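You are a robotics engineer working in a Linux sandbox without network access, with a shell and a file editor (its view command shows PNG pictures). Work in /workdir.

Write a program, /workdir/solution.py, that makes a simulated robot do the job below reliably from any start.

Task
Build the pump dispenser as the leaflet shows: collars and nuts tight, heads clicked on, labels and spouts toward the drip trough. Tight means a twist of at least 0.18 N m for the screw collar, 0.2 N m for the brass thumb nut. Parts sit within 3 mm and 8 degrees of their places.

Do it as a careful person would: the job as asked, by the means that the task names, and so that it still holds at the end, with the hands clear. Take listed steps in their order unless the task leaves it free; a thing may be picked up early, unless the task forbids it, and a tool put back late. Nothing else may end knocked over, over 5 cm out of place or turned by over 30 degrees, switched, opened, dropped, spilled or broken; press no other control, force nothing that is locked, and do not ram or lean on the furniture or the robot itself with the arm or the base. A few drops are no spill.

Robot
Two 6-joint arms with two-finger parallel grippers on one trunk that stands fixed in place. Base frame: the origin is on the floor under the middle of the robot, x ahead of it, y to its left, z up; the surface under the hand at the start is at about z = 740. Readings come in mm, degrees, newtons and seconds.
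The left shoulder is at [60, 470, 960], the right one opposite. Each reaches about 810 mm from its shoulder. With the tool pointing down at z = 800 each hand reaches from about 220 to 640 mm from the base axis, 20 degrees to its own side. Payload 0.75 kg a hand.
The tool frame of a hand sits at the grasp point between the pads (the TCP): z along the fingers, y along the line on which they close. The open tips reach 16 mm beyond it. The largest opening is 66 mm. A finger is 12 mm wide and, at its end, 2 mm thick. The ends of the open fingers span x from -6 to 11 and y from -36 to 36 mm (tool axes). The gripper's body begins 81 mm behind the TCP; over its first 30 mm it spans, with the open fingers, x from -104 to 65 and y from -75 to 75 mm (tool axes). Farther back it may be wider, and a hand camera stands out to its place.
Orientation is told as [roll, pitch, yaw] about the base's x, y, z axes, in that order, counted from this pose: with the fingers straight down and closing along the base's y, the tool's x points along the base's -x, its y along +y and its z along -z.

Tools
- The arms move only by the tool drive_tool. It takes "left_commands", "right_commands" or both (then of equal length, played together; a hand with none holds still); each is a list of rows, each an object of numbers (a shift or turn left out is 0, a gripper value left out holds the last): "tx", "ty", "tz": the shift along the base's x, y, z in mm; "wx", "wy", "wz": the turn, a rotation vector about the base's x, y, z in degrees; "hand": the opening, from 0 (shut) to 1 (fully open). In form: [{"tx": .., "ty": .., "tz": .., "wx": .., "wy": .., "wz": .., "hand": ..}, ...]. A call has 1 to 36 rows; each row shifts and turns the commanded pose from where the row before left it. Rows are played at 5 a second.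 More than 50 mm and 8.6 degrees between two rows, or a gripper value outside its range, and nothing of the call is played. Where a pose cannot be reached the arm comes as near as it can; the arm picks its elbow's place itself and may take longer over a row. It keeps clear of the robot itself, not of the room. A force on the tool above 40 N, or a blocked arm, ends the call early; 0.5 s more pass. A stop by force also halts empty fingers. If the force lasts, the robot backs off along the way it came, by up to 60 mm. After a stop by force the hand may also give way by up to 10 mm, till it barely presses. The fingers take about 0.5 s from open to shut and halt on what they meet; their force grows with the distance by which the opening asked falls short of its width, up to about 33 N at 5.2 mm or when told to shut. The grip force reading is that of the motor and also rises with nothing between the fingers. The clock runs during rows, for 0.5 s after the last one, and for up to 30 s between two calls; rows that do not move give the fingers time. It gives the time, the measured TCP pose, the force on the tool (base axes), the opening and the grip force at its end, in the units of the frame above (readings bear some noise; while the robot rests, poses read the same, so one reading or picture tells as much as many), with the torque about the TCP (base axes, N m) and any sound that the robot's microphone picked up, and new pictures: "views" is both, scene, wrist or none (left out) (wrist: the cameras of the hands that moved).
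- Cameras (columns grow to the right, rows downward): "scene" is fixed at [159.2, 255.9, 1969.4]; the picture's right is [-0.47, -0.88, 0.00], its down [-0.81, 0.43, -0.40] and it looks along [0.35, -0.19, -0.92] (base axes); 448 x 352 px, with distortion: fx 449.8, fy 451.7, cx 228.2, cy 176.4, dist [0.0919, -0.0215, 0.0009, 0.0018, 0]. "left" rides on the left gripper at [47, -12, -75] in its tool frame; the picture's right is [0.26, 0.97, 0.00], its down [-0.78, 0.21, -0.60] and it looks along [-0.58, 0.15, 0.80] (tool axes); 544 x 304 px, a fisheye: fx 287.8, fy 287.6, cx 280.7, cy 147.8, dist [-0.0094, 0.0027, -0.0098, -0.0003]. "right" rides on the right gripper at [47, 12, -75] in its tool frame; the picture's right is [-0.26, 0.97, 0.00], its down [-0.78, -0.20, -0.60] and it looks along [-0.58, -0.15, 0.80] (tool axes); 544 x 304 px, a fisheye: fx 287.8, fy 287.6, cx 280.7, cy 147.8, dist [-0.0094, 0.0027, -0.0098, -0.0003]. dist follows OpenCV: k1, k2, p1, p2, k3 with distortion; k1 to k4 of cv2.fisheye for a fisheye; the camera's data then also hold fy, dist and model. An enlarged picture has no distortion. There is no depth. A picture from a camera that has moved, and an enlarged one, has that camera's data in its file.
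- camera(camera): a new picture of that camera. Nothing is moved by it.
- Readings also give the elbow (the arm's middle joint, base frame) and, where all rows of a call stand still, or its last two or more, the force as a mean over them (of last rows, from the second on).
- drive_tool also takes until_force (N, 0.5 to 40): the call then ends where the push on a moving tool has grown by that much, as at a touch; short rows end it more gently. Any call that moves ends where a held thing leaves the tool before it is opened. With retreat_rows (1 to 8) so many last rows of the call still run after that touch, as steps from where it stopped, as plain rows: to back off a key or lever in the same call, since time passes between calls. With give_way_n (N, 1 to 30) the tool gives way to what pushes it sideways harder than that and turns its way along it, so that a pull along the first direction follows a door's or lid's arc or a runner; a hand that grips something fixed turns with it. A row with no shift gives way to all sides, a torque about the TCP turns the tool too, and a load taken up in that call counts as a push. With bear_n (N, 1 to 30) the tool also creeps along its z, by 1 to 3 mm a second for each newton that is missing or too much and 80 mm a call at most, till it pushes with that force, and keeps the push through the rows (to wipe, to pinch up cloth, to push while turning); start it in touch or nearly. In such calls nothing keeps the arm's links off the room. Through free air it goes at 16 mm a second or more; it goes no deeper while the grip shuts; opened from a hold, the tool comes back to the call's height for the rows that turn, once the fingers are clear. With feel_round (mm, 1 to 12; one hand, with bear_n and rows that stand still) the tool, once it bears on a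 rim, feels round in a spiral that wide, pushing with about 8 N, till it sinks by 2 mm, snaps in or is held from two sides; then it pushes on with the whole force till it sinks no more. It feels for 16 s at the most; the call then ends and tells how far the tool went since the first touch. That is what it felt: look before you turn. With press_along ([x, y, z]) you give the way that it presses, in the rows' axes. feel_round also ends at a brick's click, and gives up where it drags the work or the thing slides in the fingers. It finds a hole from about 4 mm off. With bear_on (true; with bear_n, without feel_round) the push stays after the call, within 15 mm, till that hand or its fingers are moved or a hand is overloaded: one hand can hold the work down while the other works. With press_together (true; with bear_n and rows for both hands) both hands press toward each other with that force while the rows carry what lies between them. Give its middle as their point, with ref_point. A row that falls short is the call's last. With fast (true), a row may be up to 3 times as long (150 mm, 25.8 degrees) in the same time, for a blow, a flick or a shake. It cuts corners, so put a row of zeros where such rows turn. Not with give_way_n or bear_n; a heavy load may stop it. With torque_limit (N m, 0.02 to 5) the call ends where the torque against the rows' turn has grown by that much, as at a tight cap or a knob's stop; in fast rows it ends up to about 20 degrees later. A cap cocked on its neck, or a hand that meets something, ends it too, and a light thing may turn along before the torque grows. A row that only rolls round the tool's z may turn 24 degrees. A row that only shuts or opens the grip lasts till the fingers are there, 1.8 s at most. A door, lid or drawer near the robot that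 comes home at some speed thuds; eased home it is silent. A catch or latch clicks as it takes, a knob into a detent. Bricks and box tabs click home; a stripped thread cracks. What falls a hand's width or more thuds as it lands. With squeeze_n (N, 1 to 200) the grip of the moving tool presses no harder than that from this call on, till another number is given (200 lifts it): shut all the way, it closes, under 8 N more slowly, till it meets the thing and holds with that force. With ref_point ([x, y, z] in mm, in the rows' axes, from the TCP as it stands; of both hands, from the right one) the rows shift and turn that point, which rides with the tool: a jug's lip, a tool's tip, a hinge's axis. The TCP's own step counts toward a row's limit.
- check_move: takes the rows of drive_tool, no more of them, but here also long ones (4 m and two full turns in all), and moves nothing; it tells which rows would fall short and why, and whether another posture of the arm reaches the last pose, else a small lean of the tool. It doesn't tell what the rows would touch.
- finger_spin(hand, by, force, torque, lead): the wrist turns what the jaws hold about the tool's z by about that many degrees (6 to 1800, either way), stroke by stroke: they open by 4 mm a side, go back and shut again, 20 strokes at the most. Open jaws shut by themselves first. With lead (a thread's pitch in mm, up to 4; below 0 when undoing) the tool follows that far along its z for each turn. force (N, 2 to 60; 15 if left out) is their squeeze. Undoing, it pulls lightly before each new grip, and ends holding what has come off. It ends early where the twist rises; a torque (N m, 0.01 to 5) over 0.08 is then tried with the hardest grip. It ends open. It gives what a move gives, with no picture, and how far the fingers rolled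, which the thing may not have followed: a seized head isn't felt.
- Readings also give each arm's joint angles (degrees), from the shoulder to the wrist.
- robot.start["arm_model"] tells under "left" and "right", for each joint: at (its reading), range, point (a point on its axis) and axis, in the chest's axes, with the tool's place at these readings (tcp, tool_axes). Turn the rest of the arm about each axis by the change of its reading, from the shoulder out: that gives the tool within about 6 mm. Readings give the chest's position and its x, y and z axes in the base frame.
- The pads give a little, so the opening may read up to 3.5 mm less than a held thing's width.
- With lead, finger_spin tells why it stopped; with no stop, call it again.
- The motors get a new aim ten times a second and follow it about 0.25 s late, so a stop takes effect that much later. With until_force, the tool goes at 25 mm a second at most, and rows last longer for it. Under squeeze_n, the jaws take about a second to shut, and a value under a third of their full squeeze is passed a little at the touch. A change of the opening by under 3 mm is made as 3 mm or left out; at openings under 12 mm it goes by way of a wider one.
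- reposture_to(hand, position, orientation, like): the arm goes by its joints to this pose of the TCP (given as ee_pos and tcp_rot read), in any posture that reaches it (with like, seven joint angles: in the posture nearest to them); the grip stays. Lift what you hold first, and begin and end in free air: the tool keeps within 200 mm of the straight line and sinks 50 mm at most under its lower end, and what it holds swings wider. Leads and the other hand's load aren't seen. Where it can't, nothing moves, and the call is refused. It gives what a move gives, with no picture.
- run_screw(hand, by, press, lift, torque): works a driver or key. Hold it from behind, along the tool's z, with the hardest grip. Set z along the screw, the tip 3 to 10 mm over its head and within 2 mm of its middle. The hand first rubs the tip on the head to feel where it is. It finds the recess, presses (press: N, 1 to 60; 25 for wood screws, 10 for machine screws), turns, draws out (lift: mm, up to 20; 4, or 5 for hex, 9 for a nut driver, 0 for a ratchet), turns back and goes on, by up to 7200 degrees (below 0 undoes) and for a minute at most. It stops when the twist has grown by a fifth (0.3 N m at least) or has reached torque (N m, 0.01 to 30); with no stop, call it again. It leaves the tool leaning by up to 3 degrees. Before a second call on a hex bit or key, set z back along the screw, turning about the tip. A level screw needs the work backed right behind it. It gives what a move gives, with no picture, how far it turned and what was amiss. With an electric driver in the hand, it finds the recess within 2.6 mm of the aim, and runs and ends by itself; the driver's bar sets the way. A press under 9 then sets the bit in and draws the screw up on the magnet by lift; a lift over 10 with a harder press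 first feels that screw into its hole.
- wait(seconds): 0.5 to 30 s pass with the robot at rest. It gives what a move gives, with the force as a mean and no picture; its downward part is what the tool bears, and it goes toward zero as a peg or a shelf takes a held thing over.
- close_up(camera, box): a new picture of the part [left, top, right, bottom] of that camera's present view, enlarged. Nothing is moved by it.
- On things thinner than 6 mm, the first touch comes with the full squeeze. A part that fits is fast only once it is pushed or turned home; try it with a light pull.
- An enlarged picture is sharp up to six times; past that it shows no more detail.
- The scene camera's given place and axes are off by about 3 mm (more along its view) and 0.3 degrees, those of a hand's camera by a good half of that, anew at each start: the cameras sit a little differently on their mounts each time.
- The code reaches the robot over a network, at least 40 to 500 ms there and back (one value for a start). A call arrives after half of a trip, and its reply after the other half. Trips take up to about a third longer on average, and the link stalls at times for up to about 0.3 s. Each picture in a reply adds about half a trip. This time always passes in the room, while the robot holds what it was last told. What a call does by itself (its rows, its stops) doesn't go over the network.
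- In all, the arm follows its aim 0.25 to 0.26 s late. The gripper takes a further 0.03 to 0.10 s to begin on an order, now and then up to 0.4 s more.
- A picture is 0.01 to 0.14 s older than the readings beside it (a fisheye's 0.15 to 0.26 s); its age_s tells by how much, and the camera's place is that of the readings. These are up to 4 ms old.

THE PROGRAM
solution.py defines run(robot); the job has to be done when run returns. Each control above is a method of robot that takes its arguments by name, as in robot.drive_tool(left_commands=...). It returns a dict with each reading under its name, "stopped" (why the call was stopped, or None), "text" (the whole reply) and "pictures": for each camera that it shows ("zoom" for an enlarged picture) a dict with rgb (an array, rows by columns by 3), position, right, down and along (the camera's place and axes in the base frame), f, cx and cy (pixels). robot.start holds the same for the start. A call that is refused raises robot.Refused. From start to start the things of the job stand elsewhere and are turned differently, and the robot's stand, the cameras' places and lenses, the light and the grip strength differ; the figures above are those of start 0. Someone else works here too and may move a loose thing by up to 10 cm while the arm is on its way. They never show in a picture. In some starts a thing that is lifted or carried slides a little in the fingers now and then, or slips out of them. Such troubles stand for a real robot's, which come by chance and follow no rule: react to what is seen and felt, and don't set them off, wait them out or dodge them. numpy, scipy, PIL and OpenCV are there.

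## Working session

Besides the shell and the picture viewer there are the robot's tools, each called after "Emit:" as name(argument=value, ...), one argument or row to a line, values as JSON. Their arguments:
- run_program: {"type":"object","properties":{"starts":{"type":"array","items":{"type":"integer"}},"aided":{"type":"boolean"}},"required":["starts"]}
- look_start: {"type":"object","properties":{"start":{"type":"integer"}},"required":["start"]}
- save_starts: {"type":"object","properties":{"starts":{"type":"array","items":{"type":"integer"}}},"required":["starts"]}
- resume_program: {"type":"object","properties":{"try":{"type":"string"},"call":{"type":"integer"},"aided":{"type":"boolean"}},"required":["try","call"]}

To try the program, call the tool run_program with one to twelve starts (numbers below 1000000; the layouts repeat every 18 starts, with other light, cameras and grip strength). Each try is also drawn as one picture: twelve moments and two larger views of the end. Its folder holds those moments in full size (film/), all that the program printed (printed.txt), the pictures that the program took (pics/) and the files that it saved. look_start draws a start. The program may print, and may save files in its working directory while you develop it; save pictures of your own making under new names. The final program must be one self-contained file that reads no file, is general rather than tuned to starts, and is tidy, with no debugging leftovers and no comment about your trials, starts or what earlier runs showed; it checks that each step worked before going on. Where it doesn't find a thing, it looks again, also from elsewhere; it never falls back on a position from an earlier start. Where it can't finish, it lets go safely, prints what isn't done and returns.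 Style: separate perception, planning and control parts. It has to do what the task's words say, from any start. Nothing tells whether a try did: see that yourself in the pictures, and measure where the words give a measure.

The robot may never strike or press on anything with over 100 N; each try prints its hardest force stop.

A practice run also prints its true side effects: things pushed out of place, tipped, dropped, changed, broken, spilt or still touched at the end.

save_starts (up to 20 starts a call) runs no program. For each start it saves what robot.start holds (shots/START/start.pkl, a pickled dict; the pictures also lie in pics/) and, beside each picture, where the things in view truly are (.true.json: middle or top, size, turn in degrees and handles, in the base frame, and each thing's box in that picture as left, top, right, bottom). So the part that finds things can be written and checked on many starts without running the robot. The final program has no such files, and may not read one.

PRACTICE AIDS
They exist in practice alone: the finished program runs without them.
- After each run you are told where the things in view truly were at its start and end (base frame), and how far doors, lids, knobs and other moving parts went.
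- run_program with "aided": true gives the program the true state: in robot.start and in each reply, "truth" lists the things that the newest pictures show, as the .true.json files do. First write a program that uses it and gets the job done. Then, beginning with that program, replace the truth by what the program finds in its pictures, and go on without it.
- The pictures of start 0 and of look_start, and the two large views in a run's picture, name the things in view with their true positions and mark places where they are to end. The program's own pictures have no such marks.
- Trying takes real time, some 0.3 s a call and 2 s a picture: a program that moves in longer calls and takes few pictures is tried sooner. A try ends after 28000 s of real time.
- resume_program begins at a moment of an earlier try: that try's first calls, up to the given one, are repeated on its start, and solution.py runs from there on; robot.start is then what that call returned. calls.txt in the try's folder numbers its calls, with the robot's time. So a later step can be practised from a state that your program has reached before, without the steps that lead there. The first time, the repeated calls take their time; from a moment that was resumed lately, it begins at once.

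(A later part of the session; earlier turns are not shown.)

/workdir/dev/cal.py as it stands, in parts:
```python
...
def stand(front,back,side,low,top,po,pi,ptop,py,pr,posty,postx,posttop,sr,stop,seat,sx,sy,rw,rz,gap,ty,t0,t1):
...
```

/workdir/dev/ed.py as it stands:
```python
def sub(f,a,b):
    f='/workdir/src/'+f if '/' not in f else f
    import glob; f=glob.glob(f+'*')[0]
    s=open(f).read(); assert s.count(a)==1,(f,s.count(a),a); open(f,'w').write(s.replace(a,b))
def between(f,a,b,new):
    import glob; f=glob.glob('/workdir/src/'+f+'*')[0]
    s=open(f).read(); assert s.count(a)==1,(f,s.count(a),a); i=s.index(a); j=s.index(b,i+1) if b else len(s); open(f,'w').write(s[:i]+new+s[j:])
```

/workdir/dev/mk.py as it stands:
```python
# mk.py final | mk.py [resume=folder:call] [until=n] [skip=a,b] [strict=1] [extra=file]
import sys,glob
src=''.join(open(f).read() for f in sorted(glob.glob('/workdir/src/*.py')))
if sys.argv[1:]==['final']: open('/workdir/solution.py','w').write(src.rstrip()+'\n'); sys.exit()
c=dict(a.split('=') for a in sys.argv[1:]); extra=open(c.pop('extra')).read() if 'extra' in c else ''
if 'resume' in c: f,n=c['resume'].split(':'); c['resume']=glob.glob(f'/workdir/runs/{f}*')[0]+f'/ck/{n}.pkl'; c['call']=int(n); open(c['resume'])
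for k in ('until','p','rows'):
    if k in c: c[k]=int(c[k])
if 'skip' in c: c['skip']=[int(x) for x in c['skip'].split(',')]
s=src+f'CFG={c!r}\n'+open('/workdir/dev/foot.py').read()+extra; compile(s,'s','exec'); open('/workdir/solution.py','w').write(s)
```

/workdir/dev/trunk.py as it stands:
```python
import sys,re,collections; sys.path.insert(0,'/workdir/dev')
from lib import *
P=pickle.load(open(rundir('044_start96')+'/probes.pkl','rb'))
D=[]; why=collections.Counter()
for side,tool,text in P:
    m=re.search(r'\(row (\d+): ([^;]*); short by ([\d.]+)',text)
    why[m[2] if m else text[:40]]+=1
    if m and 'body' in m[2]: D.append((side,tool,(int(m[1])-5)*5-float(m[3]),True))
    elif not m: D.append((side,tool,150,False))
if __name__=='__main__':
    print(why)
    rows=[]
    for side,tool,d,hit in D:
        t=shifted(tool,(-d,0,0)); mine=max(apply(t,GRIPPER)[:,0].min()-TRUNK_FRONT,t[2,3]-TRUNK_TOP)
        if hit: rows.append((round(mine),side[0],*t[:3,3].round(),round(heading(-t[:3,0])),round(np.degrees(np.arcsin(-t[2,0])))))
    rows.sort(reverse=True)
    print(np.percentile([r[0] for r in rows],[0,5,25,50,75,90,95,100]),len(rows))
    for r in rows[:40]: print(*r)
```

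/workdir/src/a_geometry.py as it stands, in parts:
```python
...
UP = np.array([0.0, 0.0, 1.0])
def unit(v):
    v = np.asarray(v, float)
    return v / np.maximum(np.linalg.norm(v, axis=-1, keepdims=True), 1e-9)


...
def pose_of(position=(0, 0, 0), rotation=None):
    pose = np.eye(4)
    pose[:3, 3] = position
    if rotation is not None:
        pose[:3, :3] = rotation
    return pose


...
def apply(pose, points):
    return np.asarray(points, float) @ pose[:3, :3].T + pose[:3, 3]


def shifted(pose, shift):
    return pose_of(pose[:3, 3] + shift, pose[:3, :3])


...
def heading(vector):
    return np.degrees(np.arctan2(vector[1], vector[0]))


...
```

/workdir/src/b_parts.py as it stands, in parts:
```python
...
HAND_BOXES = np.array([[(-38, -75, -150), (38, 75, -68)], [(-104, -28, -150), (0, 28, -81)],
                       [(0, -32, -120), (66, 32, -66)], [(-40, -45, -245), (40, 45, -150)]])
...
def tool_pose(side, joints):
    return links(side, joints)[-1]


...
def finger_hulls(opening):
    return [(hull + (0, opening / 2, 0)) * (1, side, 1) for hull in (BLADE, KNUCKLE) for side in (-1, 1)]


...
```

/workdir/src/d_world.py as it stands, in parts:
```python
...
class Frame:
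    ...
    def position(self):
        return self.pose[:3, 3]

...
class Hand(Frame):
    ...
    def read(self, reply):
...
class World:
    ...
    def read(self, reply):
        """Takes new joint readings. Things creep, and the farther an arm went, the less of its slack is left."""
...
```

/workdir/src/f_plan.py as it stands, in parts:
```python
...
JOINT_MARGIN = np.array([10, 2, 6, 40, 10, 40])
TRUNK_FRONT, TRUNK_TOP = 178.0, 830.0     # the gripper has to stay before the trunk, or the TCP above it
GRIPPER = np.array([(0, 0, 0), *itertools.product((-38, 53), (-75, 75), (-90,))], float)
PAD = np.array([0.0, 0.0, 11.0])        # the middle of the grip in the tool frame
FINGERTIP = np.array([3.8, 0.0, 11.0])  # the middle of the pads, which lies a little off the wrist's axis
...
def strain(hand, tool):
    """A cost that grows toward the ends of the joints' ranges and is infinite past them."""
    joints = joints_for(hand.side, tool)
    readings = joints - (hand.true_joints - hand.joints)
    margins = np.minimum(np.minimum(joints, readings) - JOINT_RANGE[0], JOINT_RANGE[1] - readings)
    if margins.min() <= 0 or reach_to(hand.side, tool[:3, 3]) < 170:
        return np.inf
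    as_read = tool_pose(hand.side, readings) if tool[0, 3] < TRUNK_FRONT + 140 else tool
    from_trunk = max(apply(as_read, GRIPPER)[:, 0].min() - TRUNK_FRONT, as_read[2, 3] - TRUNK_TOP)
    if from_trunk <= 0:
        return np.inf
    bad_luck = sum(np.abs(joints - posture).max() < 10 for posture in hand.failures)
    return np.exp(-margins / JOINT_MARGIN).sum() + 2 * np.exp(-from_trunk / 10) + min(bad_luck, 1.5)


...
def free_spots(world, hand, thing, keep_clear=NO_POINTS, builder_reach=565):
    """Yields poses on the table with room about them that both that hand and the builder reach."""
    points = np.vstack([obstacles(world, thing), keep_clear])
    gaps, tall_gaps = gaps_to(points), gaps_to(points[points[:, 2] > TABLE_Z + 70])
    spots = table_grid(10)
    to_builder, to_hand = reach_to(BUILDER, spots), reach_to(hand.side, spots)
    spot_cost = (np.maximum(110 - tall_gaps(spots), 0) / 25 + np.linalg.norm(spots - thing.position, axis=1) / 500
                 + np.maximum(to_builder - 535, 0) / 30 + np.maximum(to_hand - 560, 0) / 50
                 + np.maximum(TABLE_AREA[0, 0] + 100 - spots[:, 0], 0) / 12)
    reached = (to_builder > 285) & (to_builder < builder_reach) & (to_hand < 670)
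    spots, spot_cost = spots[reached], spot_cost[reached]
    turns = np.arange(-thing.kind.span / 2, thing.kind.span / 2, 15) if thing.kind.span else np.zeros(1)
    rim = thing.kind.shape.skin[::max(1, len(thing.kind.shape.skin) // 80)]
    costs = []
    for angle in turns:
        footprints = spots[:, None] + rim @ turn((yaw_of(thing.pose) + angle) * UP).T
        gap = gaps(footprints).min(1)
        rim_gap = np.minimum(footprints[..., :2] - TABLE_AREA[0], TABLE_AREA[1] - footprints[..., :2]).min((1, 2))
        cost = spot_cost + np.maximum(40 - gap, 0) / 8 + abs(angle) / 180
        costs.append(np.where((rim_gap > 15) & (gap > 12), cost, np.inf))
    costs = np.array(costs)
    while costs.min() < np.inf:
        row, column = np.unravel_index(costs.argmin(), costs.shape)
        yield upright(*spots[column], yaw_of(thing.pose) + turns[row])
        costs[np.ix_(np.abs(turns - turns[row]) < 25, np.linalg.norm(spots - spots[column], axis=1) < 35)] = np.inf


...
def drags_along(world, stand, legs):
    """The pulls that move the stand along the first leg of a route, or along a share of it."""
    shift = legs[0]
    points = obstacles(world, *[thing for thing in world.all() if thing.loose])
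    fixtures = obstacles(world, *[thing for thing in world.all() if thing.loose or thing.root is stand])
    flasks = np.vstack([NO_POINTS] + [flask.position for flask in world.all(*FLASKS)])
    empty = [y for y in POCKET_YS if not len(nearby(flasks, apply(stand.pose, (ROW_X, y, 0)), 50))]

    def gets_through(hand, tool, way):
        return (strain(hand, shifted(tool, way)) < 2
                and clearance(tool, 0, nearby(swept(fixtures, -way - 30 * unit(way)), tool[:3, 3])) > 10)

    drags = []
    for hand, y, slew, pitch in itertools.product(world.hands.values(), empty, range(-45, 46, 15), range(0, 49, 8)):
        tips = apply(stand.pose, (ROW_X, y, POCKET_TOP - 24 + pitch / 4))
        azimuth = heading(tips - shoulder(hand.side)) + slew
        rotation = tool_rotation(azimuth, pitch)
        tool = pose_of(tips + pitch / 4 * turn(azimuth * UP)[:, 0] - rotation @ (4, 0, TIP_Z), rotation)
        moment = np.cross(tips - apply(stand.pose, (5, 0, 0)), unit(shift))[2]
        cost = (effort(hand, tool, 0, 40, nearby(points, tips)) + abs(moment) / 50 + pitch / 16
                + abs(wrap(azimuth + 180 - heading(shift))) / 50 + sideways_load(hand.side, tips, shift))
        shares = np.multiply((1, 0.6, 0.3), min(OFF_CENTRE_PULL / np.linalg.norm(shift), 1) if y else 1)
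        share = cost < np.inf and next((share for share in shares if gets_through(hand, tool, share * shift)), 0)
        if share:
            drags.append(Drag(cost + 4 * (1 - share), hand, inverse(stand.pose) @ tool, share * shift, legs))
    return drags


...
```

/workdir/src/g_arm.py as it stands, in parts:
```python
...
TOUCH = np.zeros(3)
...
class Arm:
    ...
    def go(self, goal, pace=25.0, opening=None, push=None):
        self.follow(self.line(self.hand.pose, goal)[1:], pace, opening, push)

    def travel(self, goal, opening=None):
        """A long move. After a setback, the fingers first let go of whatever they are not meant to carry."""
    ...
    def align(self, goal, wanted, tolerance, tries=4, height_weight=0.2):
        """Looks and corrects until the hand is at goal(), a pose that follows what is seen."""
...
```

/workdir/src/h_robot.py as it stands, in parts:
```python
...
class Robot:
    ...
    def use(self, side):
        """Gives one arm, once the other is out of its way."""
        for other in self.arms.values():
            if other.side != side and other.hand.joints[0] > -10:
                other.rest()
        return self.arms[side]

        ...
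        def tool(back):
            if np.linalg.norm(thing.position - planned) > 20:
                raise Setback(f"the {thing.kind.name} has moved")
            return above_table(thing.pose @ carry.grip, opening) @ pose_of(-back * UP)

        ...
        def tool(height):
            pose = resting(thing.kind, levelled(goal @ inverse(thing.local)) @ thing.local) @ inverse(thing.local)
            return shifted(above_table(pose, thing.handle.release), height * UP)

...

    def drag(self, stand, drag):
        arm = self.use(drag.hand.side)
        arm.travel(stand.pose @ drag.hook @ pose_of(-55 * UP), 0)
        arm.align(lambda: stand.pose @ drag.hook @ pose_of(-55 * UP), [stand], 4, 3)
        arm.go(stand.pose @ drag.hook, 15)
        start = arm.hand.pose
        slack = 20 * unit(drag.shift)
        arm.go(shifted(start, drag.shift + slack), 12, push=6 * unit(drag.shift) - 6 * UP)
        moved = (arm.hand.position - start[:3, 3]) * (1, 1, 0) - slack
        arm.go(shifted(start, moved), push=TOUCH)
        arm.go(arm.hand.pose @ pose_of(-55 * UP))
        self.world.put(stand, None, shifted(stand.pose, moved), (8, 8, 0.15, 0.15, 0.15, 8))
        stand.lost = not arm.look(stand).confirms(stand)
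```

```bash
cd /workdir && cat > dev/trunk2.py <<'E'
from trunk import *
from scipy.optimize import least_squares
T=np.array([shifted(t,(-d,0,0)) for s,t,d,h in D if h and d>0])
def gap(pts,X,Z):
    p=np.einsum('nij,kj->nki',T[:,:3,:3],pts)+T[:,None,:3,3]
    a,b=p[...,0]-X,p[...,2]-Z
    return (np.hypot(np.maximum(a,0),np.maximum(b,0))+np.minimum(np.maximum(a,b),0)).min(1)
def cloud(n,op):
    return np.vstack([list(itertools.product(*np.linspace(*b,n).T)) for b in HAND_BOXES]+finger_hulls(op))
for n in (2,3,4):
  for op in (0,66):
    pts=cloud(n,op)
    r=least_squares(lambda q:gap(pts,q[0],q[1])-q[2],[170,790,10],loss='soft_l1',f_scale=3)
    print(n,op,len(pts),r.x,np.percentile(r.fun,[0,1,5,25,50,75,95,99,100]))
import matplotlib; matplotlib.use('Agg'); import matplotlib.pyplot as plt
E
cd dev; python trunk2.py 2>&1 | tail -8; cat > trunk3.py <<'E'
from trunk import *
import collections
for z in (752,770,800,830):
  print('z',z)
  for p in (-38,-24,-12,0,12,24,36,46):
    c=collections.defaultdict(list)
    for s,t,d,h in D:
        if t[2,3]==z and round(np.degrees(np.arcsin(-t[2,0])))==p: c[int(round(abs(heading(-t[:3,0]))/15))].append(340-d)
    print(f'{p:4d}',' '.join(f'{np.mean(c[k]):4.0f}' if c[k] else '   .' for k in range(13)))
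E
python trunk3.py
```

```text
3 66 158 [ 543.68 1185.18 -362.04] [-22.35 -18.92 -12.57  -3.13  -0.66   6.52  16.87  26.4   34.47]
4 0 306 [ 578.39 1205.63 -385.55] [-28.24 -24.41 -18.15  -6.27  -0.08  10.84  27.6   33.74  36.62]
4 66 306 [ 12125.01  12771.51 -11945.55] [-23.22 -16.54 -12.5   -4.87  -0.47   6.3   17.53  28.57  31.65]
Traceback (most recent call last):
  File "/workdir/dev/trunk2.py", line 15, in <module>
    import matplotlib; matplotlib.use('Agg'); import matplotlib.pyplot as plt
    ^^^^^^^^^^^^^^^^^
ModuleNotFoundError: No module named 'matplotlib'
z 752
 -38  190  198  207  217  226  239  256  271    .  302  327  353  401
 -24  190  190  214  223  235  247  259  266    .    .  321  329  330
 -12    .  216  221  230  243  250  254    .  260  285  296  307  308
   0  242  240  236  241  250  254  254  255  251  243  234  219  209
  12  258  258  249  253  259  259  255  251  245    .  226  210  197
  24  270  269  264  269    .  264  255  247  238  219  208  200  190
  36  280  274  276  280  278  268  256  242  234  221  199  193    .
  46  317  311  300  288    .  272  251  246  220  214  196  190    .
z 770
 -38    .  200  209  212  230  240    .    .    .    .  325  360    .
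 -24  195  200  215    .  230  238  252    .  270  297  319    .  330
 -12    .    .  222  233  239  239  238  245    .  244  239  230  217
   0    .  222    .  240  242  244    .  243    .  238  230    .  212
  12    .  251  247  248  248  246    .  239    .  228  225  209    .
  24  270  271  258    .    .    .    .  237  230  227    .    .    .
  36    .    .    .    .    .    .    .  244    .    .    .  199    .
  46    .  280  287  288    .    .    .    .  220  209    .  194    .
z 800
 -38  198  206  208  215  224  230  233  253    .  300  321  340  354
 -24    .    .  207  222  227    .    .    .  251    .  247  237    .
 -12  190  202  215    .  231  234  237  242  243  241  232  224  211
   0  200  209    .  232  236  237  234    .  237    .  224  208  204
  12  214  225  230  241  243  239  237  235  233  230  220    .    .
  24  223  233  249  251  251  247    .  233    .  216  209    .    .
  36    .  279    .    .  256    .  235  231    .    .  207    .    .
  46    .    .  264  265    .    .    .    .  225    .    .  203    .
z 830
 -38    .  206  211  216    .  224  226  232  232    .  224  214    .
 -24  195  202  210  214    .  220  226  226    .  220    .  206    .
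 -12    .    .  210  213  220  222  222    .    .    .  210    .  190
   0  195  200  212  219  222  223  222  223  220  214  209  198  190
  12    .  201    .  222  223  225  223    .  219    .  204  198    .
  24  199  207  215  221  226    .  224  220    .    .    .  198  190
  36  202  215  223  230    .    .    .    .    .  214  206  200  190
  46  210  219  232  237    .    .    .  223  216    .  204  202  190
```

```bash
cd /workdir/dev && cat > trunk2.py <<'E'
from trunk import *
from scipy.optimize import least_squares
T=np.array([shifted(t,(-d,0,0)) for s,t,d,h in D if h and d>0])
def gap(pts,X,Z):
    p=np.einsum('nij,kj->nki',T[:,:3,:3],pts)+T[:,None,:3,3]
    a,b=p[...,0]-X,p[...,2]-Z
    return (np.hypot(np.maximum(a,0),np.maximum(b,0))+np.minimum(np.maximum(a,b),0)).min(1)
def cloud(n,op):
    f=finger_hulls(op)
    mids=[((h[:,None]+h[None])/2).reshape(-1,3) for h in f[:2]] if n>2 else []
    return np.vstack([list(itertools.product(*np.linspace(*b,n).T)) for b in HAND_BOXES]+f+mids)
pc=[0,1,5,25,50,75,95,99,100]
for n in (2,3):
  for op in (66,):
   for c in (20,40,60,80,120):
    pts=cloud(n,op)
    r=min((least_squares(lambda q:gap(pts,q[0],q[1])-c,[190-c,z-c],loss='soft_l1',f_scale=3) for z in (810,830,850,870)),key=lambda r:r.cost)
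    print(n,op,c,len(pts),r.x,np.percentile(r.fun,pc))
def mk(q): return np.array([(q[0],s*q[1],q[2]) for s in (-1,1)]+[(q[3],s*q[4],q[5]) for s in (-1,1)]+[(q[6],s*q[7],q[8]) for s in (-1,1)]+[(q[9],s*q[10],q[11]) for s in (-1,1)])
q0=np.array([5,35,16,-104,20,-81,66,25,-66,0,55,-30.])
for c in (20,40,60):
    r=least_squares(lambda q:np.r_[gap(mk(q[2:]),q[0],q[1])-c,(q[2:]-q0)/5],np.r_[190-c,830-c,q0],loss='soft_l1',f_scale=3)
    print(c,r.x.round(),np.percentile(r.fun[:-12],pc))
E
python trunk2.py
```

```text
2 66 20 82 [163.05 807.41] [-22.38 -19.11 -13.37  -5.49  -0.13   6.04  17.19  27.08  30.2 ]
2 66 40 82 [147.97 789.58] [-23.7  -19.29 -14.17  -6.44   0.18   6.09  14.92  24.51  28.03]
2 66 60 82 [131.59 775.48] [-26.96 -20.75 -15.46  -6.45  -0.14   6.63  14.35  21.64  22.81]
2 66 80 82 [113.06 765.37] [-28.7  -21.59 -16.87  -7.93  -0.43   6.34  14.3   16.67  21.86]
2 66 120 82 [ 77.21 743.68] [-33.88 -28.8  -22.41  -8.82  -0.36   6.86  13.39  17.16  19.36]
3 66 20 256 [163.11 806.29] [-23.82 -20.56 -14.13  -5.28  -0.36   5.16  10.72  16.19  20.7 ]
3 66 40 256 [144.99 792.51] [-26.62 -21.13 -13.65  -5.38  -0.39   6.15  12.09  16.73  19.61]
3 66 60 256 [126.8  781.65] [-29.97 -20.52 -14.04  -6.89  -0.56   6.03  12.94  16.88  17.59]
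3 66 80 256 [107.6  772.66] [-30.33 -23.91 -19.35  -6.83  -0.26   6.45  13.05  16.39  18.25]
3 66 120 256 [ 76.22 744.2 ] [-34.4  -28.59 -21.89  -8.36  -0.15   7.18  13.83  17.47  18.75]
20 [ 180.  848.    2.   24.  -10.  -87.    9. -117.   32.   25.  -98.   -2.   55.  -67.] [-23.4  -13.92  -8.56  -2.01   0.1    2.06   5.8    9.16  23.55]
40 [ 165.  825.    0.   33.  -25.  -87.    7. -113.   36.    2.  -85.    2.   52.  -85.] [-10.23  -7.19  -4.67  -1.77  -0.06   1.82   6.97  13.66  26.22]
60 [ 146.  816.    1.   32.  -24.  -88.    7. -123.   33.   22.  -91.   -1.   50.  -71.] [-18.17 -12.17  -6.97  -2.26  -0.28   2.22   7.17   9.81  22.29]
```

```bash
cd /workdir && cat dev/ed.py | head -20; cd dev && python - <<'E'
from ed import *
sub('f','''TRUNK_FRONT, TRUNK_TOP = 178.0, 830.0     # the gripper has to stay before the trunk, or the TCP above it
GRIPPER = np.array([(0, 0, 0), *itertools.product((-38, 53), (-75, 75), (-90,))], float)
''','''TRUNK_EDGE, TRUNK_BERTH = (165.0, 825.0), 47.0      # x and z of its upper front edge; how far the gripper keeps off
GRIPPER = np.array([(0, 33, -25), (0, -33, -25), (0, 52, -85), (0, -52, -85), (36, 0, -85), (-87, 0, -113)], float)
''')
sub('f','''    as_read = tool_pose(hand.side, readings) if tool[0, 3] < TRUNK_FRONT + 140 else tool
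    from_trunk = max(apply(as_read, GRIPPER)[:, 0].min() - TRUNK_FRONT, as_read[2, 3] - TRUNK_TOP)
    if from_trunk <= 0:
        return np.inf
    bad_luck = sum(np.abs(joints - posture).max() < 10 for posture in hand.failures)
''','''    as_read = tool_pose(hand.side, readings) if tool[0, 3] < TRUNK_EDGE[0] + 240 else tool
    from_trunk = np.linalg.norm(np.maximum(apply(as_read, GRIPPER)[:, ::2] - TRUNK_EDGE, 0), axis=1).min() - TRUNK_BERTH
    bad_luck = sum(np.abs(joints - posture).max() < 10 for posture in hand.failures)
    if from_trunk <= 0 or bad_luck > 4:
        return np.inf
''')
sub('f','''    reached = (to_builder > 285)''','''    for posture in hand.failures:
        spot_cost += np.linalg.norm(spots - tool_pose(hand.side, posture)[:3, 3], axis=1) < 70
    reached = (to_builder > 285)''')
sub('f','''+ abs(moment) / 50 + pitch / 16
''','''+ abs(moment) / 50 + max(pitch / 16, 7.5 - pitch / 4)
''')
sub('f','''    """The pulls that move the stand along the first leg of a route, or along a share of it."""''',
'''    """The pulls that move the stand along the first leg of a route, or a share of it. Leaning fingers hold best."""''')
between('h','''    def drag(self, stand, drag):''','''        arm.go(shifted(start, moved), push=TOUCH)''','''    def drag(self, stand, drag):
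        """Pulls the stand a little at a time, and leaves off if the fingers ride up the pocket's wall."""
        arm = self.use(drag.hand.side)
        arm.travel(stand.pose @ drag.hook @ pose_of(-55 * UP), 0)
        arm.align(lambda: stand.pose @ drag.hook @ pose_of(-55 * UP), [stand], 4, 3)
        arm.go(stand.pose @ drag.hook, 15)
        start, slack = arm.hand.pose, 20 * unit(drag.shift)
        for pull in np.linspace(0, drag.shift + slack, 3 + int(np.linalg.norm(drag.shift) / 40))[1:]:
            arm.go(shifted(start, pull), 12, push=6 * unit(drag.shift) - 6 * UP)
            if arm.hand.position[2] > start[2, 3] + 10:
                break
        moved = (arm.hand.position - start[:3, 3]) * (1, 1, 0) - slack
''')
E
cd ..; sed -n '/def drag(self/,/stand.lost/p' src/h_robot.py; awk 'length>120' src/*.py; python dev/mk.py until=1
```

```text
def sub(f,a,b):
    f='/workdir/src/'+f if '/' not in f else f
    import glob; f=glob.glob(f+'*')[0]
    s=open(f).read(); assert s.count(a)==1,(f,s.count(a),a); open(f,'w').write(s.replace(a,b))
def between(f,a,b,new):
    import glob; f=glob.glob('/workdir/src/'+f+'*')[0]
    s=open(f).read(); assert s.count(a)==1,(f,s.count(a),a); i=s.index(a); j=s.index(b,i+1) if b else len(s); open(f,'w').write(s[:i]+new+s[j:])
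    def drag(self, stand, drag):
        """Pulls the stand a little at a time, and leaves off if the fingers ride up the pocket's wall."""
        arm = self.use(drag.hand.side)
        arm.travel(stand.pose @ drag.hook @ pose_of(-55 * UP), 0)
        arm.align(lambda: stand.pose @ drag.hook @ pose_of(-55 * UP), [stand], 4, 3)
        arm.go(stand.pose @ drag.hook, 15)
        start, slack = arm.hand.pose, 20 * unit(drag.shift)
        for pull in np.linspace(0, drag.shift + slack, 3 + int(np.linalg.norm(drag.shift) / 40))[1:]:
            arm.go(shifted(start, pull), 12, push=6 * unit(drag.shift) - 6 * UP)
            if arm.hand.position[2] > start[2, 3] + 10:
                break
        moved = (arm.hand.position - start[:3, 3]) * (1, 1, 0) - slack
        arm.go(shifted(start, moved), push=TOUCH)
        arm.go(arm.hand.pose @ pose_of(-55 * UP))
        self.world.put(stand, None, shifted(stand.pose, moved), (8, 8, 0.15, 0.15, 0.15, 8))
        stand.lost = not arm.look(stand).confirms(stand)
```

Emit:
run_program(
  starts=[88,70,45,65,74,123,95,43],
  aided=true,
)

```text
start 88: the program ran to its end; ended at 214 s after 123 calls; force stops 0; side effects: none; picture: runs/045_start88/film.png
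truly, at the start (base frame, mm): dispenser stand middle [534.0, 94.0, 812.0], turned -93.0 degrees; drip trough middle [395.0, 141.0, 749.0], turned -87.0 degrees; shampoo flask middle [334.0, 169.0, 793.0], turned -79.0 degrees; dip tube middle [644.0, 432.0, 821.0], turned -97.0 degrees; conditioner flask middle [524.0, 310.0, 793.0], turned -106.0 degrees; dip tube middle [637.0, 372.0, 821.0], turned -97.0 degrees; body wash flask middle [458.0, 456.0, 793.0], turned -49.0 degrees; dip tube middle [630.0, 313.0, 821.0], turned -97.0 degrees; locking bar middle [629.0, -240.0, 762.0], turned -96.0 degrees; screw collar middle [343.0, -78.0, 748.0], turned -56.0 degrees; pump head middle [412.0, -7.0, 751.0], turned -66.0 degrees; screw collar middle [434.0, -119.0, 748.0], turned -66.0 degrees; pump head middle [510.0, -107.0, 751.0], turned -68.0 degrees; screw collar middle [544.0, -280.0, 748.0], turned -125.0 degrees; pump head middle [435.0, -229.0, 751.0], turned -87.0 degrees; brass thumb nut middle [340.0, -262.0, 747.0], turned -110.0 degrees
truly, at the end (base frame, mm): dispenser stand middle [449.0, 250.0, 812.0], turned -81.0 degrees; drip trough middle [348.0, 539.0, 749.0], turned 32.0 degrees; shampoo flask middle [331.0, 91.0, 793.0], turned -79.0 degrees; dip tube middle [644.0, 432.0, 821.0], turned -97.0 degrees; conditioner flask middle [568.0, 540.0, 793.0], turned -106.0 degrees; dip tube middle [637.0, 372.0, 821.0], turned -97.0 degrees; body wash flask middle [458.0, 456.0, 793.0], turned -49.0 degrees; dip tube middle [630.0, 313.0, 821.0], turned -97.0 degrees; locking bar middle [629.0, -240.0, 762.0], turned -96.0 degrees; screw collar middle [343.0, -78.0, 748.0], turned -56.0 degrees; pump head middle [316.0, 0.0, 751.0], turned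 -66.0 degrees; screw collar middle [434.0, -119.0, 748.0], turned -66.0 degrees; pump head middle [510.0, -107.0, 751.0], turned -68.0 degrees; screw collar middle [544.0, -280.0, 748.0], turned -125.0 degrees; pump head middle [435.0, -229.0, 751.0], turned -87.0 degrees; brass thumb nut middle [340.0, -262.0, 747.0], turned -110.0 degrees

start 70: the program ran to its end; ended at 166 s after 93 calls; force stops 0; side effects: none; picture: runs/045_start70/film.png
truly, at the start (base frame, mm): dispenser stand middle [534.0, 94.0, 812.0], turned -93.0 degrees; drip trough middle [395.0, 141.0, 749.0], turned -87.0 degrees; shampoo flask middle [334.0, 169.0, 793.0], turned -79.0 degrees; dip tube middle [644.0, 432.0, 821.0], turned -97.0 degrees; conditioner flask middle [524.0, 310.0, 793.0], turned -106.0 degrees; dip tube middle [637.0, 372.0, 821.0], turned -97.0 degrees; body wash flask middle [459.0, 456.0, 793.0], turned -49.0 degrees; dip tube middle [630.0, 313.0, 821.0], turned -97.0 degrees; locking bar middle [629.0, -240.0, 762.0], turned -96.0 degrees; screw collar middle [343.0, -78.0, 748.0], turned -56.0 degrees; pump head middle [412.0, -7.0, 751.0], turned -66.0 degrees; screw collar middle [434.0, -119.0, 748.0], turned -66.0 degrees; pump head middle [510.0, -107.0, 751.0], turned -68.0 degrees; screw collar middle [544.0, -280.0, 748.0], turned -125.0 degrees; pump head middle [435.0, -229.0, 751.0], turned -87.0 degrees; brass thumb nut middle [340.0, -262.0, 747.0], turned -110.0 degrees
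truly, at the end (base frame, mm): dispenser stand middle [445.0, 215.0, 812.0], turned -94.0 degrees; drip trough middle [338.0, 389.0, 749.0], turned -102.0 degrees; shampoo flask middle [331.0, 21.0, 793.0], turned -50.0 degrees; dip tube middle [644.0, 432.0, 821.0], turned -97.0 degrees; conditioner flask middle [567.0, 530.0, 793.0], turned -107.0 degrees; dip tube middle [637.0, 372.0, 821.0], turned -97.0 degrees; body wash flask middle [459.0, 456.0, 793.0], turned -49.0 degrees; dip tube middle [630.0, 313.0, 821.0], turned -97.0 degrees; locking bar middle [629.0, -240.0, 762.0], turned -96.0 degrees; screw collar middle [343.0, -78.0, 748.0], turned -56.0 degrees; pump head middle [334.0, 533.0, 751.0], turned -66.0 degrees; screw collar middle [434.0, -119.0, 748.0], turned -66.0 degrees; pump head middle [510.0, -107.0, 751.0], turned -68.0 degrees; screw collar middle [544.0, -280.0, 748.0], turned -125.0 degrees; pump head middle [435.0, -229.0, 751.0], turned -87.0 degrees; brass thumb nut middle [340.0, -262.0, 747.0], turned -110.0 degrees

start 45: the program ran to its end; ended at 123 s after 62 calls; force stops 0; side effects: none; picture: runs/045_start45/film.png
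truly, at the start (base frame, mm): dispenser stand middle [582.0, 130.0, 812.0], turned -67.0 degrees; drip trough middle [382.0, 137.0, 749.0], turned -73.0 degrees; shampoo flask middle [349.0, 281.0, 793.0], turned -77.0 degrees; dip tube middle [657.0, 476.0, 821.0], turned -118.0 degrees; conditioner flask middle [443.0, 349.0, 793.0], turned -111.0 degrees; dip tube middle [629.0, 423.0, 821.0], turned -118.0 degrees; body wash flask middle [332.0, 439.0, 793.0], turned -79.0 degrees; dip tube middle [600.0, 370.0, 821.0], turned -118.0 degrees; locking bar middle [630.0, -169.0, 762.0], turned -97.0 degrees; screw collar middle [362.0, -54.0, 748.0], turned -98.0 degrees; pump head middle [437.0, -49.0, 751.0], turned -62.0 degrees; screw collar middle [447.0, -113.0, 748.0], turned -117.0 degrees; pump head middle [540.0, -144.0, 751.0], turned -68.0 degrees; screw collar middle [423.0, -179.0, 748.0], turned -59.0 degrees; pump head middle [488.0, -241.0, 751.0], turned -124.0 degrees; brass thumb nut middle [578.0, -329.0, 747.0], turned -74.0 degrees
truly, at the end (base frame, mm): dispenser stand middle [457.0, 277.0, 812.0], turned -56.0 degrees; drip trough middle [382.0, 137.0, 749.0], turned -73.0 degrees; shampoo flask middle [465.0, 485.0, 793.0], turned -77.0 degrees; dip tube middle [657.0, 476.0, 821.0], turned -118.0 degrees; conditioner flask middle [357.0, 575.0, 793.0], turned -111.0 degrees; dip tube middle [629.0, 423.0, 821.0], turned -118.0 degrees; body wash flask middle [332.0, 439.0, 793.0], turned -79.0 degrees; dip tube middle [600.0, 370.0, 821.0], turned -118.0 degrees; locking bar middle [630.0, -169.0, 762.0], turned -97.0 degrees; screw collar middle [362.0, -54.0, 748.0], turned -98.0 degrees; pump head middle [437.0, -49.0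, 751.0], turned -62.0 degrees; screw collar middle [447.0, -113.0, 748.0], turned -117.0 degrees; pump head middle [540.0, -144.0, 751.0], turned -68.0 degrees; screw collar middle [423.0, -179.0, 748.0], turned -59.0 degrees; pump head middle [488.0, -241.0, 751.0], turned -124.0 degrees; brass thumb nut middle [578.0, -329.0, 747.0], turned -74.0 degrees

start 65: the program ran to its end; ended at 245 s after 140 calls; force stops 0; side effects: none; picture: runs/045_start65/film.png
truly, at the start (base frame, mm): dispenser stand middle [601.0, 86.0, 812.0], turned -106.0 degrees; drip trough middle [420.0, 97.0, 749.0], turned -92.0 degrees; shampoo flask middle [341.0, 160.0, 793.0], turned -118.0 degrees; dip tube middle [617.0, 388.0, 821.0], turned -88.0 degrees; conditioner flask middle [533.0, 328.0, 793.0], turned -61.0 degrees; dip tube middle [619.0, 328.0, 821.0], turned -88.0 degrees; body wash flask middle [451.0, 304.0, 793.0], turned -85.0 degrees; dip tube middle [621.0, 268.0, 821.0], turned -88.0 degrees; locking bar middle [648.0, -272.0, 762.0], turned -65.0 degrees; screw collar middle [472.0, -71.0, 748.0], turned -74.0 degrees; pump head middle [589.0, -101.0, 751.0], turned -90.0 degrees; screw collar middle [372.0, -123.0, 748.0], turned -60.0 degrees; pump head middle [462.0, -121.0, 751.0], turned -89.0 degrees; screw collar middle [457.0, -223.0, 748.0], turned -127.0 degrees; pump head middle [484.0, -170.0, 751.0], turned -96.0 degrees; brass thumb nut middle [336.0, -213.0, 747.0], turned -127.0 degrees
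truly, at the end (base frame, mm): dispenser stand middle [454.0, 210.0, 812.0], turned -105.0 degrees; drip trough middle [331.0, 215.0, 749.0], turned -105.0 degrees; shampoo flask middle [339.0, 386.0, 793.0], turned -117.0 degrees; dip tube middle [619.0, 394.0, 821.0], turned -90.0 degrees; conditioner flask middle [540.0, 483.0, 793.0], turned -60.0 degrees; dip tube middle [620.0, 334.0, 821.0], turned -90.0 degrees; body wash flask middle [409.0, 500.0, 770.0], turned -130.0 degrees; dip tube middle [621.0, 275.0, 821.0], turned -90.0 degrees; locking bar middle [648.0, -272.0, 762.0], turned -65.0 degrees; screw collar middle [472.0, -71.0, 748.0], turned -74.0 degrees; pump head middle [589.0, -101.0, 751.0], turned -90.0 degrees; screw collar middle [372.0, -123.0, 748.0], turned -60.0 degrees; pump head middle [462.0, -121.0, 751.0], turned -89.0 degrees; screw collar middle [457.0, -223.0, 748.0], turned -127.0 degrees; pump head middle [484.0, -170.0, 751.0], turned -96.0 degrees; brass thumb nut middle [336.0, -213.0, 747.0], turned -127.0 degrees
Trying again, as the body wash flask slipped out of the fingers.
Trying again, as the drip trough slipped out of the fingers.

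start 74: the program ran to its end; ended at 119 s after 59 calls; force stops 0; side effects: none; picture: runs/045_start74/film.png
truly, at the start (base frame, mm): dispenser stand middle [519.0, 119.0, 812.0], turned -85.0 degrees; drip trough middle [387.0, 90.0, 749.0], turned -62.0 degrees; shampoo flask middle [548.0, 372.0, 793.0], turned -76.0 degrees; dip tube middle [646.0, 431.0, 821.0], turned -89.0 degrees; conditioner flask middle [333.0, 358.0, 793.0], turned -67.0 degrees; dip tube middle [647.0, 371.0, 821.0], turned -89.0 degrees; body wash flask middle [386.0, 490.0, 793.0], turned -52.0 degrees; dip tube middle [648.0, 311.0, 821.0], turned -89.0 degrees; locking bar middle [637.0, -196.0, 762.0], turned -76.0 degrees; screw collar middle [400.0, -96.0, 748.0], turned -71.0 degrees; pump head middle [482.0, -94.0, 751.0], turned -93.0 degrees; screw collar middle [413.0, -165.0, 748.0], turned -80.0 degrees; pump head middle [481.0, -164.0, 751.0], turned -87.0 degrees; screw collar middle [487.0, -212.0, 748.0], turned -85.0 degrees; pump head middle [551.0, -210.0, 751.0], turned -80.0 degrees; brass thumb nut middle [419.0, -253.0, 747.0], turned -47.0 degrees
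truly, at the end (base frame, mm): dispenser stand middle [366.0, 164.0, 812.0], turned -88.0 degrees; drip trough middle [507.0, 553.0, 749.0], turned -32.0 degrees; shampoo flask middle [548.0, 372.0, 793.0], turned -76.0 degrees; dip tube middle [646.0, 431.0, 821.0], turned -89.0 degrees; conditioner flask middle [333.0, 358.0, 793.0], turned -67.0 degrees; dip tube middle [647.0, 371.0, 821.0], turned -89.0 degrees; body wash flask middle [386.0, 490.0, 793.0], turned -52.0 degrees; dip tube middle [648.0, 311.0, 821.0], turned -89.0 degrees; locking bar middle [637.0, -196.0, 762.0], turned -76.0 degrees; screw collar middle [400.0, -96.0, 748.0], turned -71.0 degrees; pump head middle [482.0, -94.0, 751.0], turned -93.0 degrees; screw collar middle [413.0, -165.0, 748.0], turned -80.0 degrees; pump head middle [481.0, -164.0, 751.0], turned -87.0 degrees; screw collar middle [487.0, -212.0, 748.0], turned -85.0 degrees; pump head middle [551.0, -210.0, 751.0], turned -80.0 degrees; brass thumb nut middle [419.0, -253.0, 747.0], turned -47.0 degrees
Trying again, as the drip trough is not where it was.

start 123: the program ran to its end; ended at 209 s after 108 calls; force stops 0; side effects: none; picture: runs/045_start123/film.png
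truly, at the start (base frame, mm): dispenser stand middle [580.0, 83.0, 812.0], turned -90.0 degrees; drip trough middle [462.0, 54.0, 749.0], turned -106.0 degrees; shampoo flask middle [381.0, 250.0, 793.0], turned -71.0 degrees; dip tube middle [558.0, 380.0, 821.0], turned -98.0 degrees; conditioner flask middle [431.0, 319.0, 793.0], turned -101.0 degrees; dip tube middle [550.0, 320.0, 821.0], turned -98.0 degrees; body wash flask middle [400.0, 429.0, 793.0], turned -85.0 degrees; dip tube middle [541.0, 261.0, 821.0], turned -98.0 degrees; locking bar middle [714.0, -240.0, 762.0], turned -67.0 degrees; screw collar middle [330.0, -43.0, 748.0], turned -84.0 degrees; pump head middle [526.0, -157.0, 751.0], turned -81.0 degrees; screw collar middle [362.0, -136.0, 748.0], turned -110.0 degrees; pump head middle [435.0, -146.0, 751.0], turned -63.0 degrees; screw collar middle [434.0, -264.0, 748.0], turned -119.0 degrees; pump head middle [572.0, -216.0, 751.0], turned -77.0 degrees; brass thumb nut middle [580.0, -323.0, 747.0], turned -115.0 degrees
truly, at the end (base frame, mm): dispenser stand middle [392.0, 177.0, 812.0], turned -87.0 degrees; drip trough middle [339.0, 548.0, 749.0], turned 28.0 degrees; shampoo flask middle [519.0, 505.0, 793.0], turned -71.0 degrees; dip tube middle [558.0, 380.0, 821.0], turned -98.0 degrees; conditioner flask middle [594.0, 586.0, 793.0], turned -102.0 degrees; dip tube middle [550.0, 320.0, 821.0], turned -98.0 degrees; body wash flask middle [400.0, 429.0, 793.0], turned -85.0 degrees; dip tube middle [541.0, 261.0, 821.0], turned -98.0 degrees; locking bar middle [714.0, -240.0, 762.0], turned -67.0 degrees; screw collar middle [264.0, -52.0, 748.0], turned -100.0 degrees; pump head middle [526.0, -157.0, 751.0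], turned -81.0 degrees; screw collar middle [362.0, -136.0, 748.0], turned -110.0 degrees; pump head middle [435.0, -146.0, 751.0], turned -63.0 degrees; screw collar middle [434.0, -264.0, 748.0], turned -119.0 degrees; pump head middle [572.0, -216.0, 751.0], turned -77.0 degrees; brass thumb nut middle [580.0, -323.0, 747.0], turned -115.0 degrees

start 95: the program ran to its end; ended at 181 s after 111 calls; force stops 0; side effects: none; picture: runs/045_start95/film.png
truly, at the start (base frame, mm): dispenser stand middle [520.0, 39.0, 812.0], turned -94.0 degrees; drip trough middle [404.0, 86.0, 749.0], turned -93.0 degrees; shampoo flask middle [478.0, 259.0, 793.0], turned -94.0 degrees; dip tube middle [646.0, 275.0, 821.0], turned -90.0 degrees; conditioner flask middle [339.0, 258.0, 793.0], turned -97.0 degrees; dip tube middle [646.0, 215.0, 821.0], turned -90.0 degrees; body wash flask middle [348.0, 332.0, 793.0], turned -83.0 degrees; dip tube middle [647.0, 155.0, 821.0], turned -90.0 degrees; locking bar middle [608.0, -258.0, 762.0], turned -82.0 degrees; screw collar middle [345.0, -108.0, 748.0], turned -69.0 degrees; pump head middle [635.0, -62.0, 751.0], turned -99.0 degrees; screw collar middle [383.0, -191.0, 748.0], turned -83.0 degrees; pump head middle [523.0, -167.0, 751.0], turned -58.0 degrees; screw collar middle [437.0, -199.0, 748.0], turned -89.0 degrees; pump head middle [513.0, -322.0, 751.0], turned -103.0 degrees; brass thumb nut middle [324.0, -294.0, 747.0], turned -79.0 degrees
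truly, at the end (base frame, mm): dispenser stand middle [461.0, 234.0, 812.0], turned -83.0 degrees; drip trough middle [336.0, 48.0, 749.0], turned -92.0 degrees; shampoo flask middle [590.0, 396.0, 793.0], turned -95.0 degrees; dip tube middle [646.0, 275.0, 821.0], turned -90.0 degrees; conditioner flask middle [420.0, 446.0, 793.0], turned -96.0 degrees; dip tube middle [646.0, 215.0, 821.0], turned -90.0 degrees; body wash flask middle [350.0, 567.0, 793.0], turned -83.0 degrees; dip tube middle [647.0, 155.0, 821.0], turned -90.0 degrees; locking bar middle [608.0, -258.0, 762.0], turned -82.0 degrees; screw collar middle [345.0, -108.0, 748.0], turned -69.0 degrees; pump head middle [635.0, -62.0, 751.0], turned -99.0 degrees; screw collar middle [383.0, -191.0, 748.0], turned -83.0 degrees; pump head middle [523.0, -167.0, 751.0], turned -58.0 degrees; screw collar middle [437.0, -199.0, 748.0], turned -89.0 degrees; pump head middle [513.0, -322.0, 751.0], turned -103.0 degrees; brass thumb nut middle [324.0, -294.0, 747.0], turned -79.0 degrees

start 43: the program ran to its end; ended at 171 s after 99 calls; force stops 0; side effects: none; picture: runs/045_start43/film.png
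truly, at the start (base frame, mm): dispenser stand middle [605.0, -96.0, 812.0], turned -104.0 degrees; drip trough middle [431.0, -25.0, 749.0], turned -80.0 degrees; shampoo flask middle [428.0, 123.0, 793.0], turned -94.0 degrees; dip tube middle [647.0, 240.0, 821.0], turned -95.0 degrees; conditioner flask middle [523.0, 93.0, 793.0], turned -78.0 degrees; dip tube middle [642.0, 180.0, 821.0], turned -95.0 degrees; body wash flask middle [432.0, 302.0, 793.0], turned -74.0 degrees; dip tube middle [638.0, 121.0, 821.0], turned -95.0 degrees; locking bar middle [629.0, -406.0, 762.0], turned -89.0 degrees; screw collar middle [392.0, -246.0, 748.0], turned -60.0 degrees; pump head middle [491.0, -267.0, 751.0], turned -72.0 degrees; screw collar middle [345.0, -309.0, 748.0], turned -84.0 degrees; pump head middle [509.0, -331.0, 751.0], turned -64.0 degrees; screw collar middle [429.0, -336.0, 748.0], turned -80.0 degrees; pump head middle [484.0, -406.0, 751.0], turned -79.0 degrees; brass thumb nut middle [329.0, -380.0, 747.0], turned -84.0 degrees
truly, at the end (base frame, mm): dispenser stand middle [605.0, -96.0, 812.0], turned -104.0 degrees; drip trough middle [286.0, 53.0, 749.0], turned -96.0 degrees; shampoo flask middle [573.0, 350.0, 793.0], turned -93.0 degrees; dip tube middle [647.0, 240.0, 821.0], turned -95.0 degrees; conditioner flask middle [323.0, 278.0, 793.0], turned -109.0 degrees; dip tube middle [642.0, 180.0, 821.0], turned -95.0 degrees; body wash flask middle [413.0, 389.0, 793.0], turned -76.0 degrees; dip tube middle [638.0, 121.0, 821.0], turned -95.0 degrees; locking bar middle [629.0, -406.0, 762.0], turned -89.0 degrees; screw collar middle [392.0, -246.0, 748.0], turned -60.0 degrees; pump head middle [266.0, -119.0, 751.0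], turned -57.0 degrees; screw collar middle [345.0, -309.0, 748.0], turned -84.0 degrees; pump head middle [509.0, -331.0, 751.0], turned -64.0 degrees; screw collar middle [429.0, -336.0, 748.0], turned -80.0 degrees; pump head middle [484.0, -406.0, 751.0], turned -79.0 degrees; brass thumb nut middle [329.0, -380.0, 747.0], turned -84.0 degrees
Trying again, as the stand cannot be brought into reach.
Trying again, as the stand cannot be brought into reach.
Trying again, as the stand cannot be brought into reach.
Trying again, as the stand cannot be brought into reach.
Trying again, as the stand cannot be brought into reach.
Trying again, as the stand cannot be brought into reach.
Trying again, as the stand cannot be brought into reach.
Trying again, as the stand cannot be brought into reach.
Trying again, as the stand cannot be brought into reach.
Trying again, as the stand cannot be brought into reach.
Trying again, as the stand cannot be brought into reach.
Trying again, as the stand cannot be brought into reach.
Trying again, as the stand cannot be brought into reach.
Trying again, as the stand cannot be brought into reach.
Trying again, as the stand cannot be brought into reach.
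Trying again, as the stand cannot be brought into reach.
Trying again, as the stand cannot be brought into reach.
Trying again, as the stand cannot be brought into reach.
Trying again, as the stand cannot be brought into reach.
FAILED Setback('the stand cannot be brought into reach')
```

```bash
cd /workdir && cat > dev/drags.py <<'E'
import glob,re,sys
for f in sorted(glob.glob('/workdir/runs/'+sys.argv[1]+'/log.txt')):
    L=open(f).read().split('\n')
    for i,l in enumerate(L):
        if ' DRAG ' in l:
            z=[];F=[];end=''
            for m in L[i+1:i+30]:
                if 'touch' in m:
                    e,ft=re.findall(r'\[([^\]]*)\]',m)[:2]; e=list(map(float,e.split())); ft=list(map(float,ft.split(',')))
                    z.append(round(e[2])); F.append(round((ft[0]**2+ft[1]**2)**.5))
                if '>' in m: end+=m[11:120]
                if '  stand [' in m: end+=m[18:]; break
            print(re.sub(r'\.\d*| 7[34]\d\.\d*','',re.sub(' +',' ',' '.join([f.split('/')[3][4:],l[16:],'->',end]))),'rise',*z[:-1],'F',*F[:-1])
E
python dev/drags.py '045*'
```

```text
start123 left [579 87 ] 0 [-180 0 0] tilt 24 y -0 -> [396 90 ] 0 51 rise -2 2 4 6 7 8 F 23 22 20 20 21 19
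start123 left [396 91 ] -1 [-9 89 0 ] tilt 24 y -3 -> [391 178 ] 3 -18 rise 4 6 8 9 F 18 17 17 18
start45 left [583 133] 22 [-133 148 0 ] tilt 24 y -3 -> [458 281] 33 -7 rise 2 3 4 5 6 6 7 F 23 23 22 21 22 22 19
start65 left [597 88 ] -16 [-60 0 0] tilt 32 y -0 -> [537 94] -16 120 rise 0 3 4 F 26 18 22
start65 left [537 94] -16 [-82 113 0 ] tilt 24 y -0 -> [461 193] -14 -2 rise -1 1 7 8 9 F 23 21 22 21 20
start65 left [461 193] -14 [-10 17 0 ] tilt 24 y -0 -> [452 208] -15 -19 rise 1 3 F 18 18
start70 left [531 93] -2 [-94 129 0 ] tilt 24 y -0 -> [443 215] -4 -16 rise -1 1 4 4 5 6 F 21 22 21 20 19 21
start74 left [526 119] 4 [-152 49 0 ] tilt 24 y -1 -> [374 165] 2 -20 rise -2 0 2 4 5 6 F 20 21 20 21 21 20
start88 left [530 94 ] -3 [-80 138 0 ] tilt 24 y -3 -> [462 228 ] 7 3 rise 1 4 5 6 6 7 F 23 21 19 21 20 21
start88 left [461 227 ] 7 [-20 22 0 ] tilt 24 y -3 -> [446 250] 9 -21 rise 4 5 F 19 19
start95 left [515 40] -4 [-64 199 0 ] tilt 24 y -3 -> [458 236] 7 -5 rise 2 3 3 4 4 5 5 F 22 20 22 21 21 18 19
```

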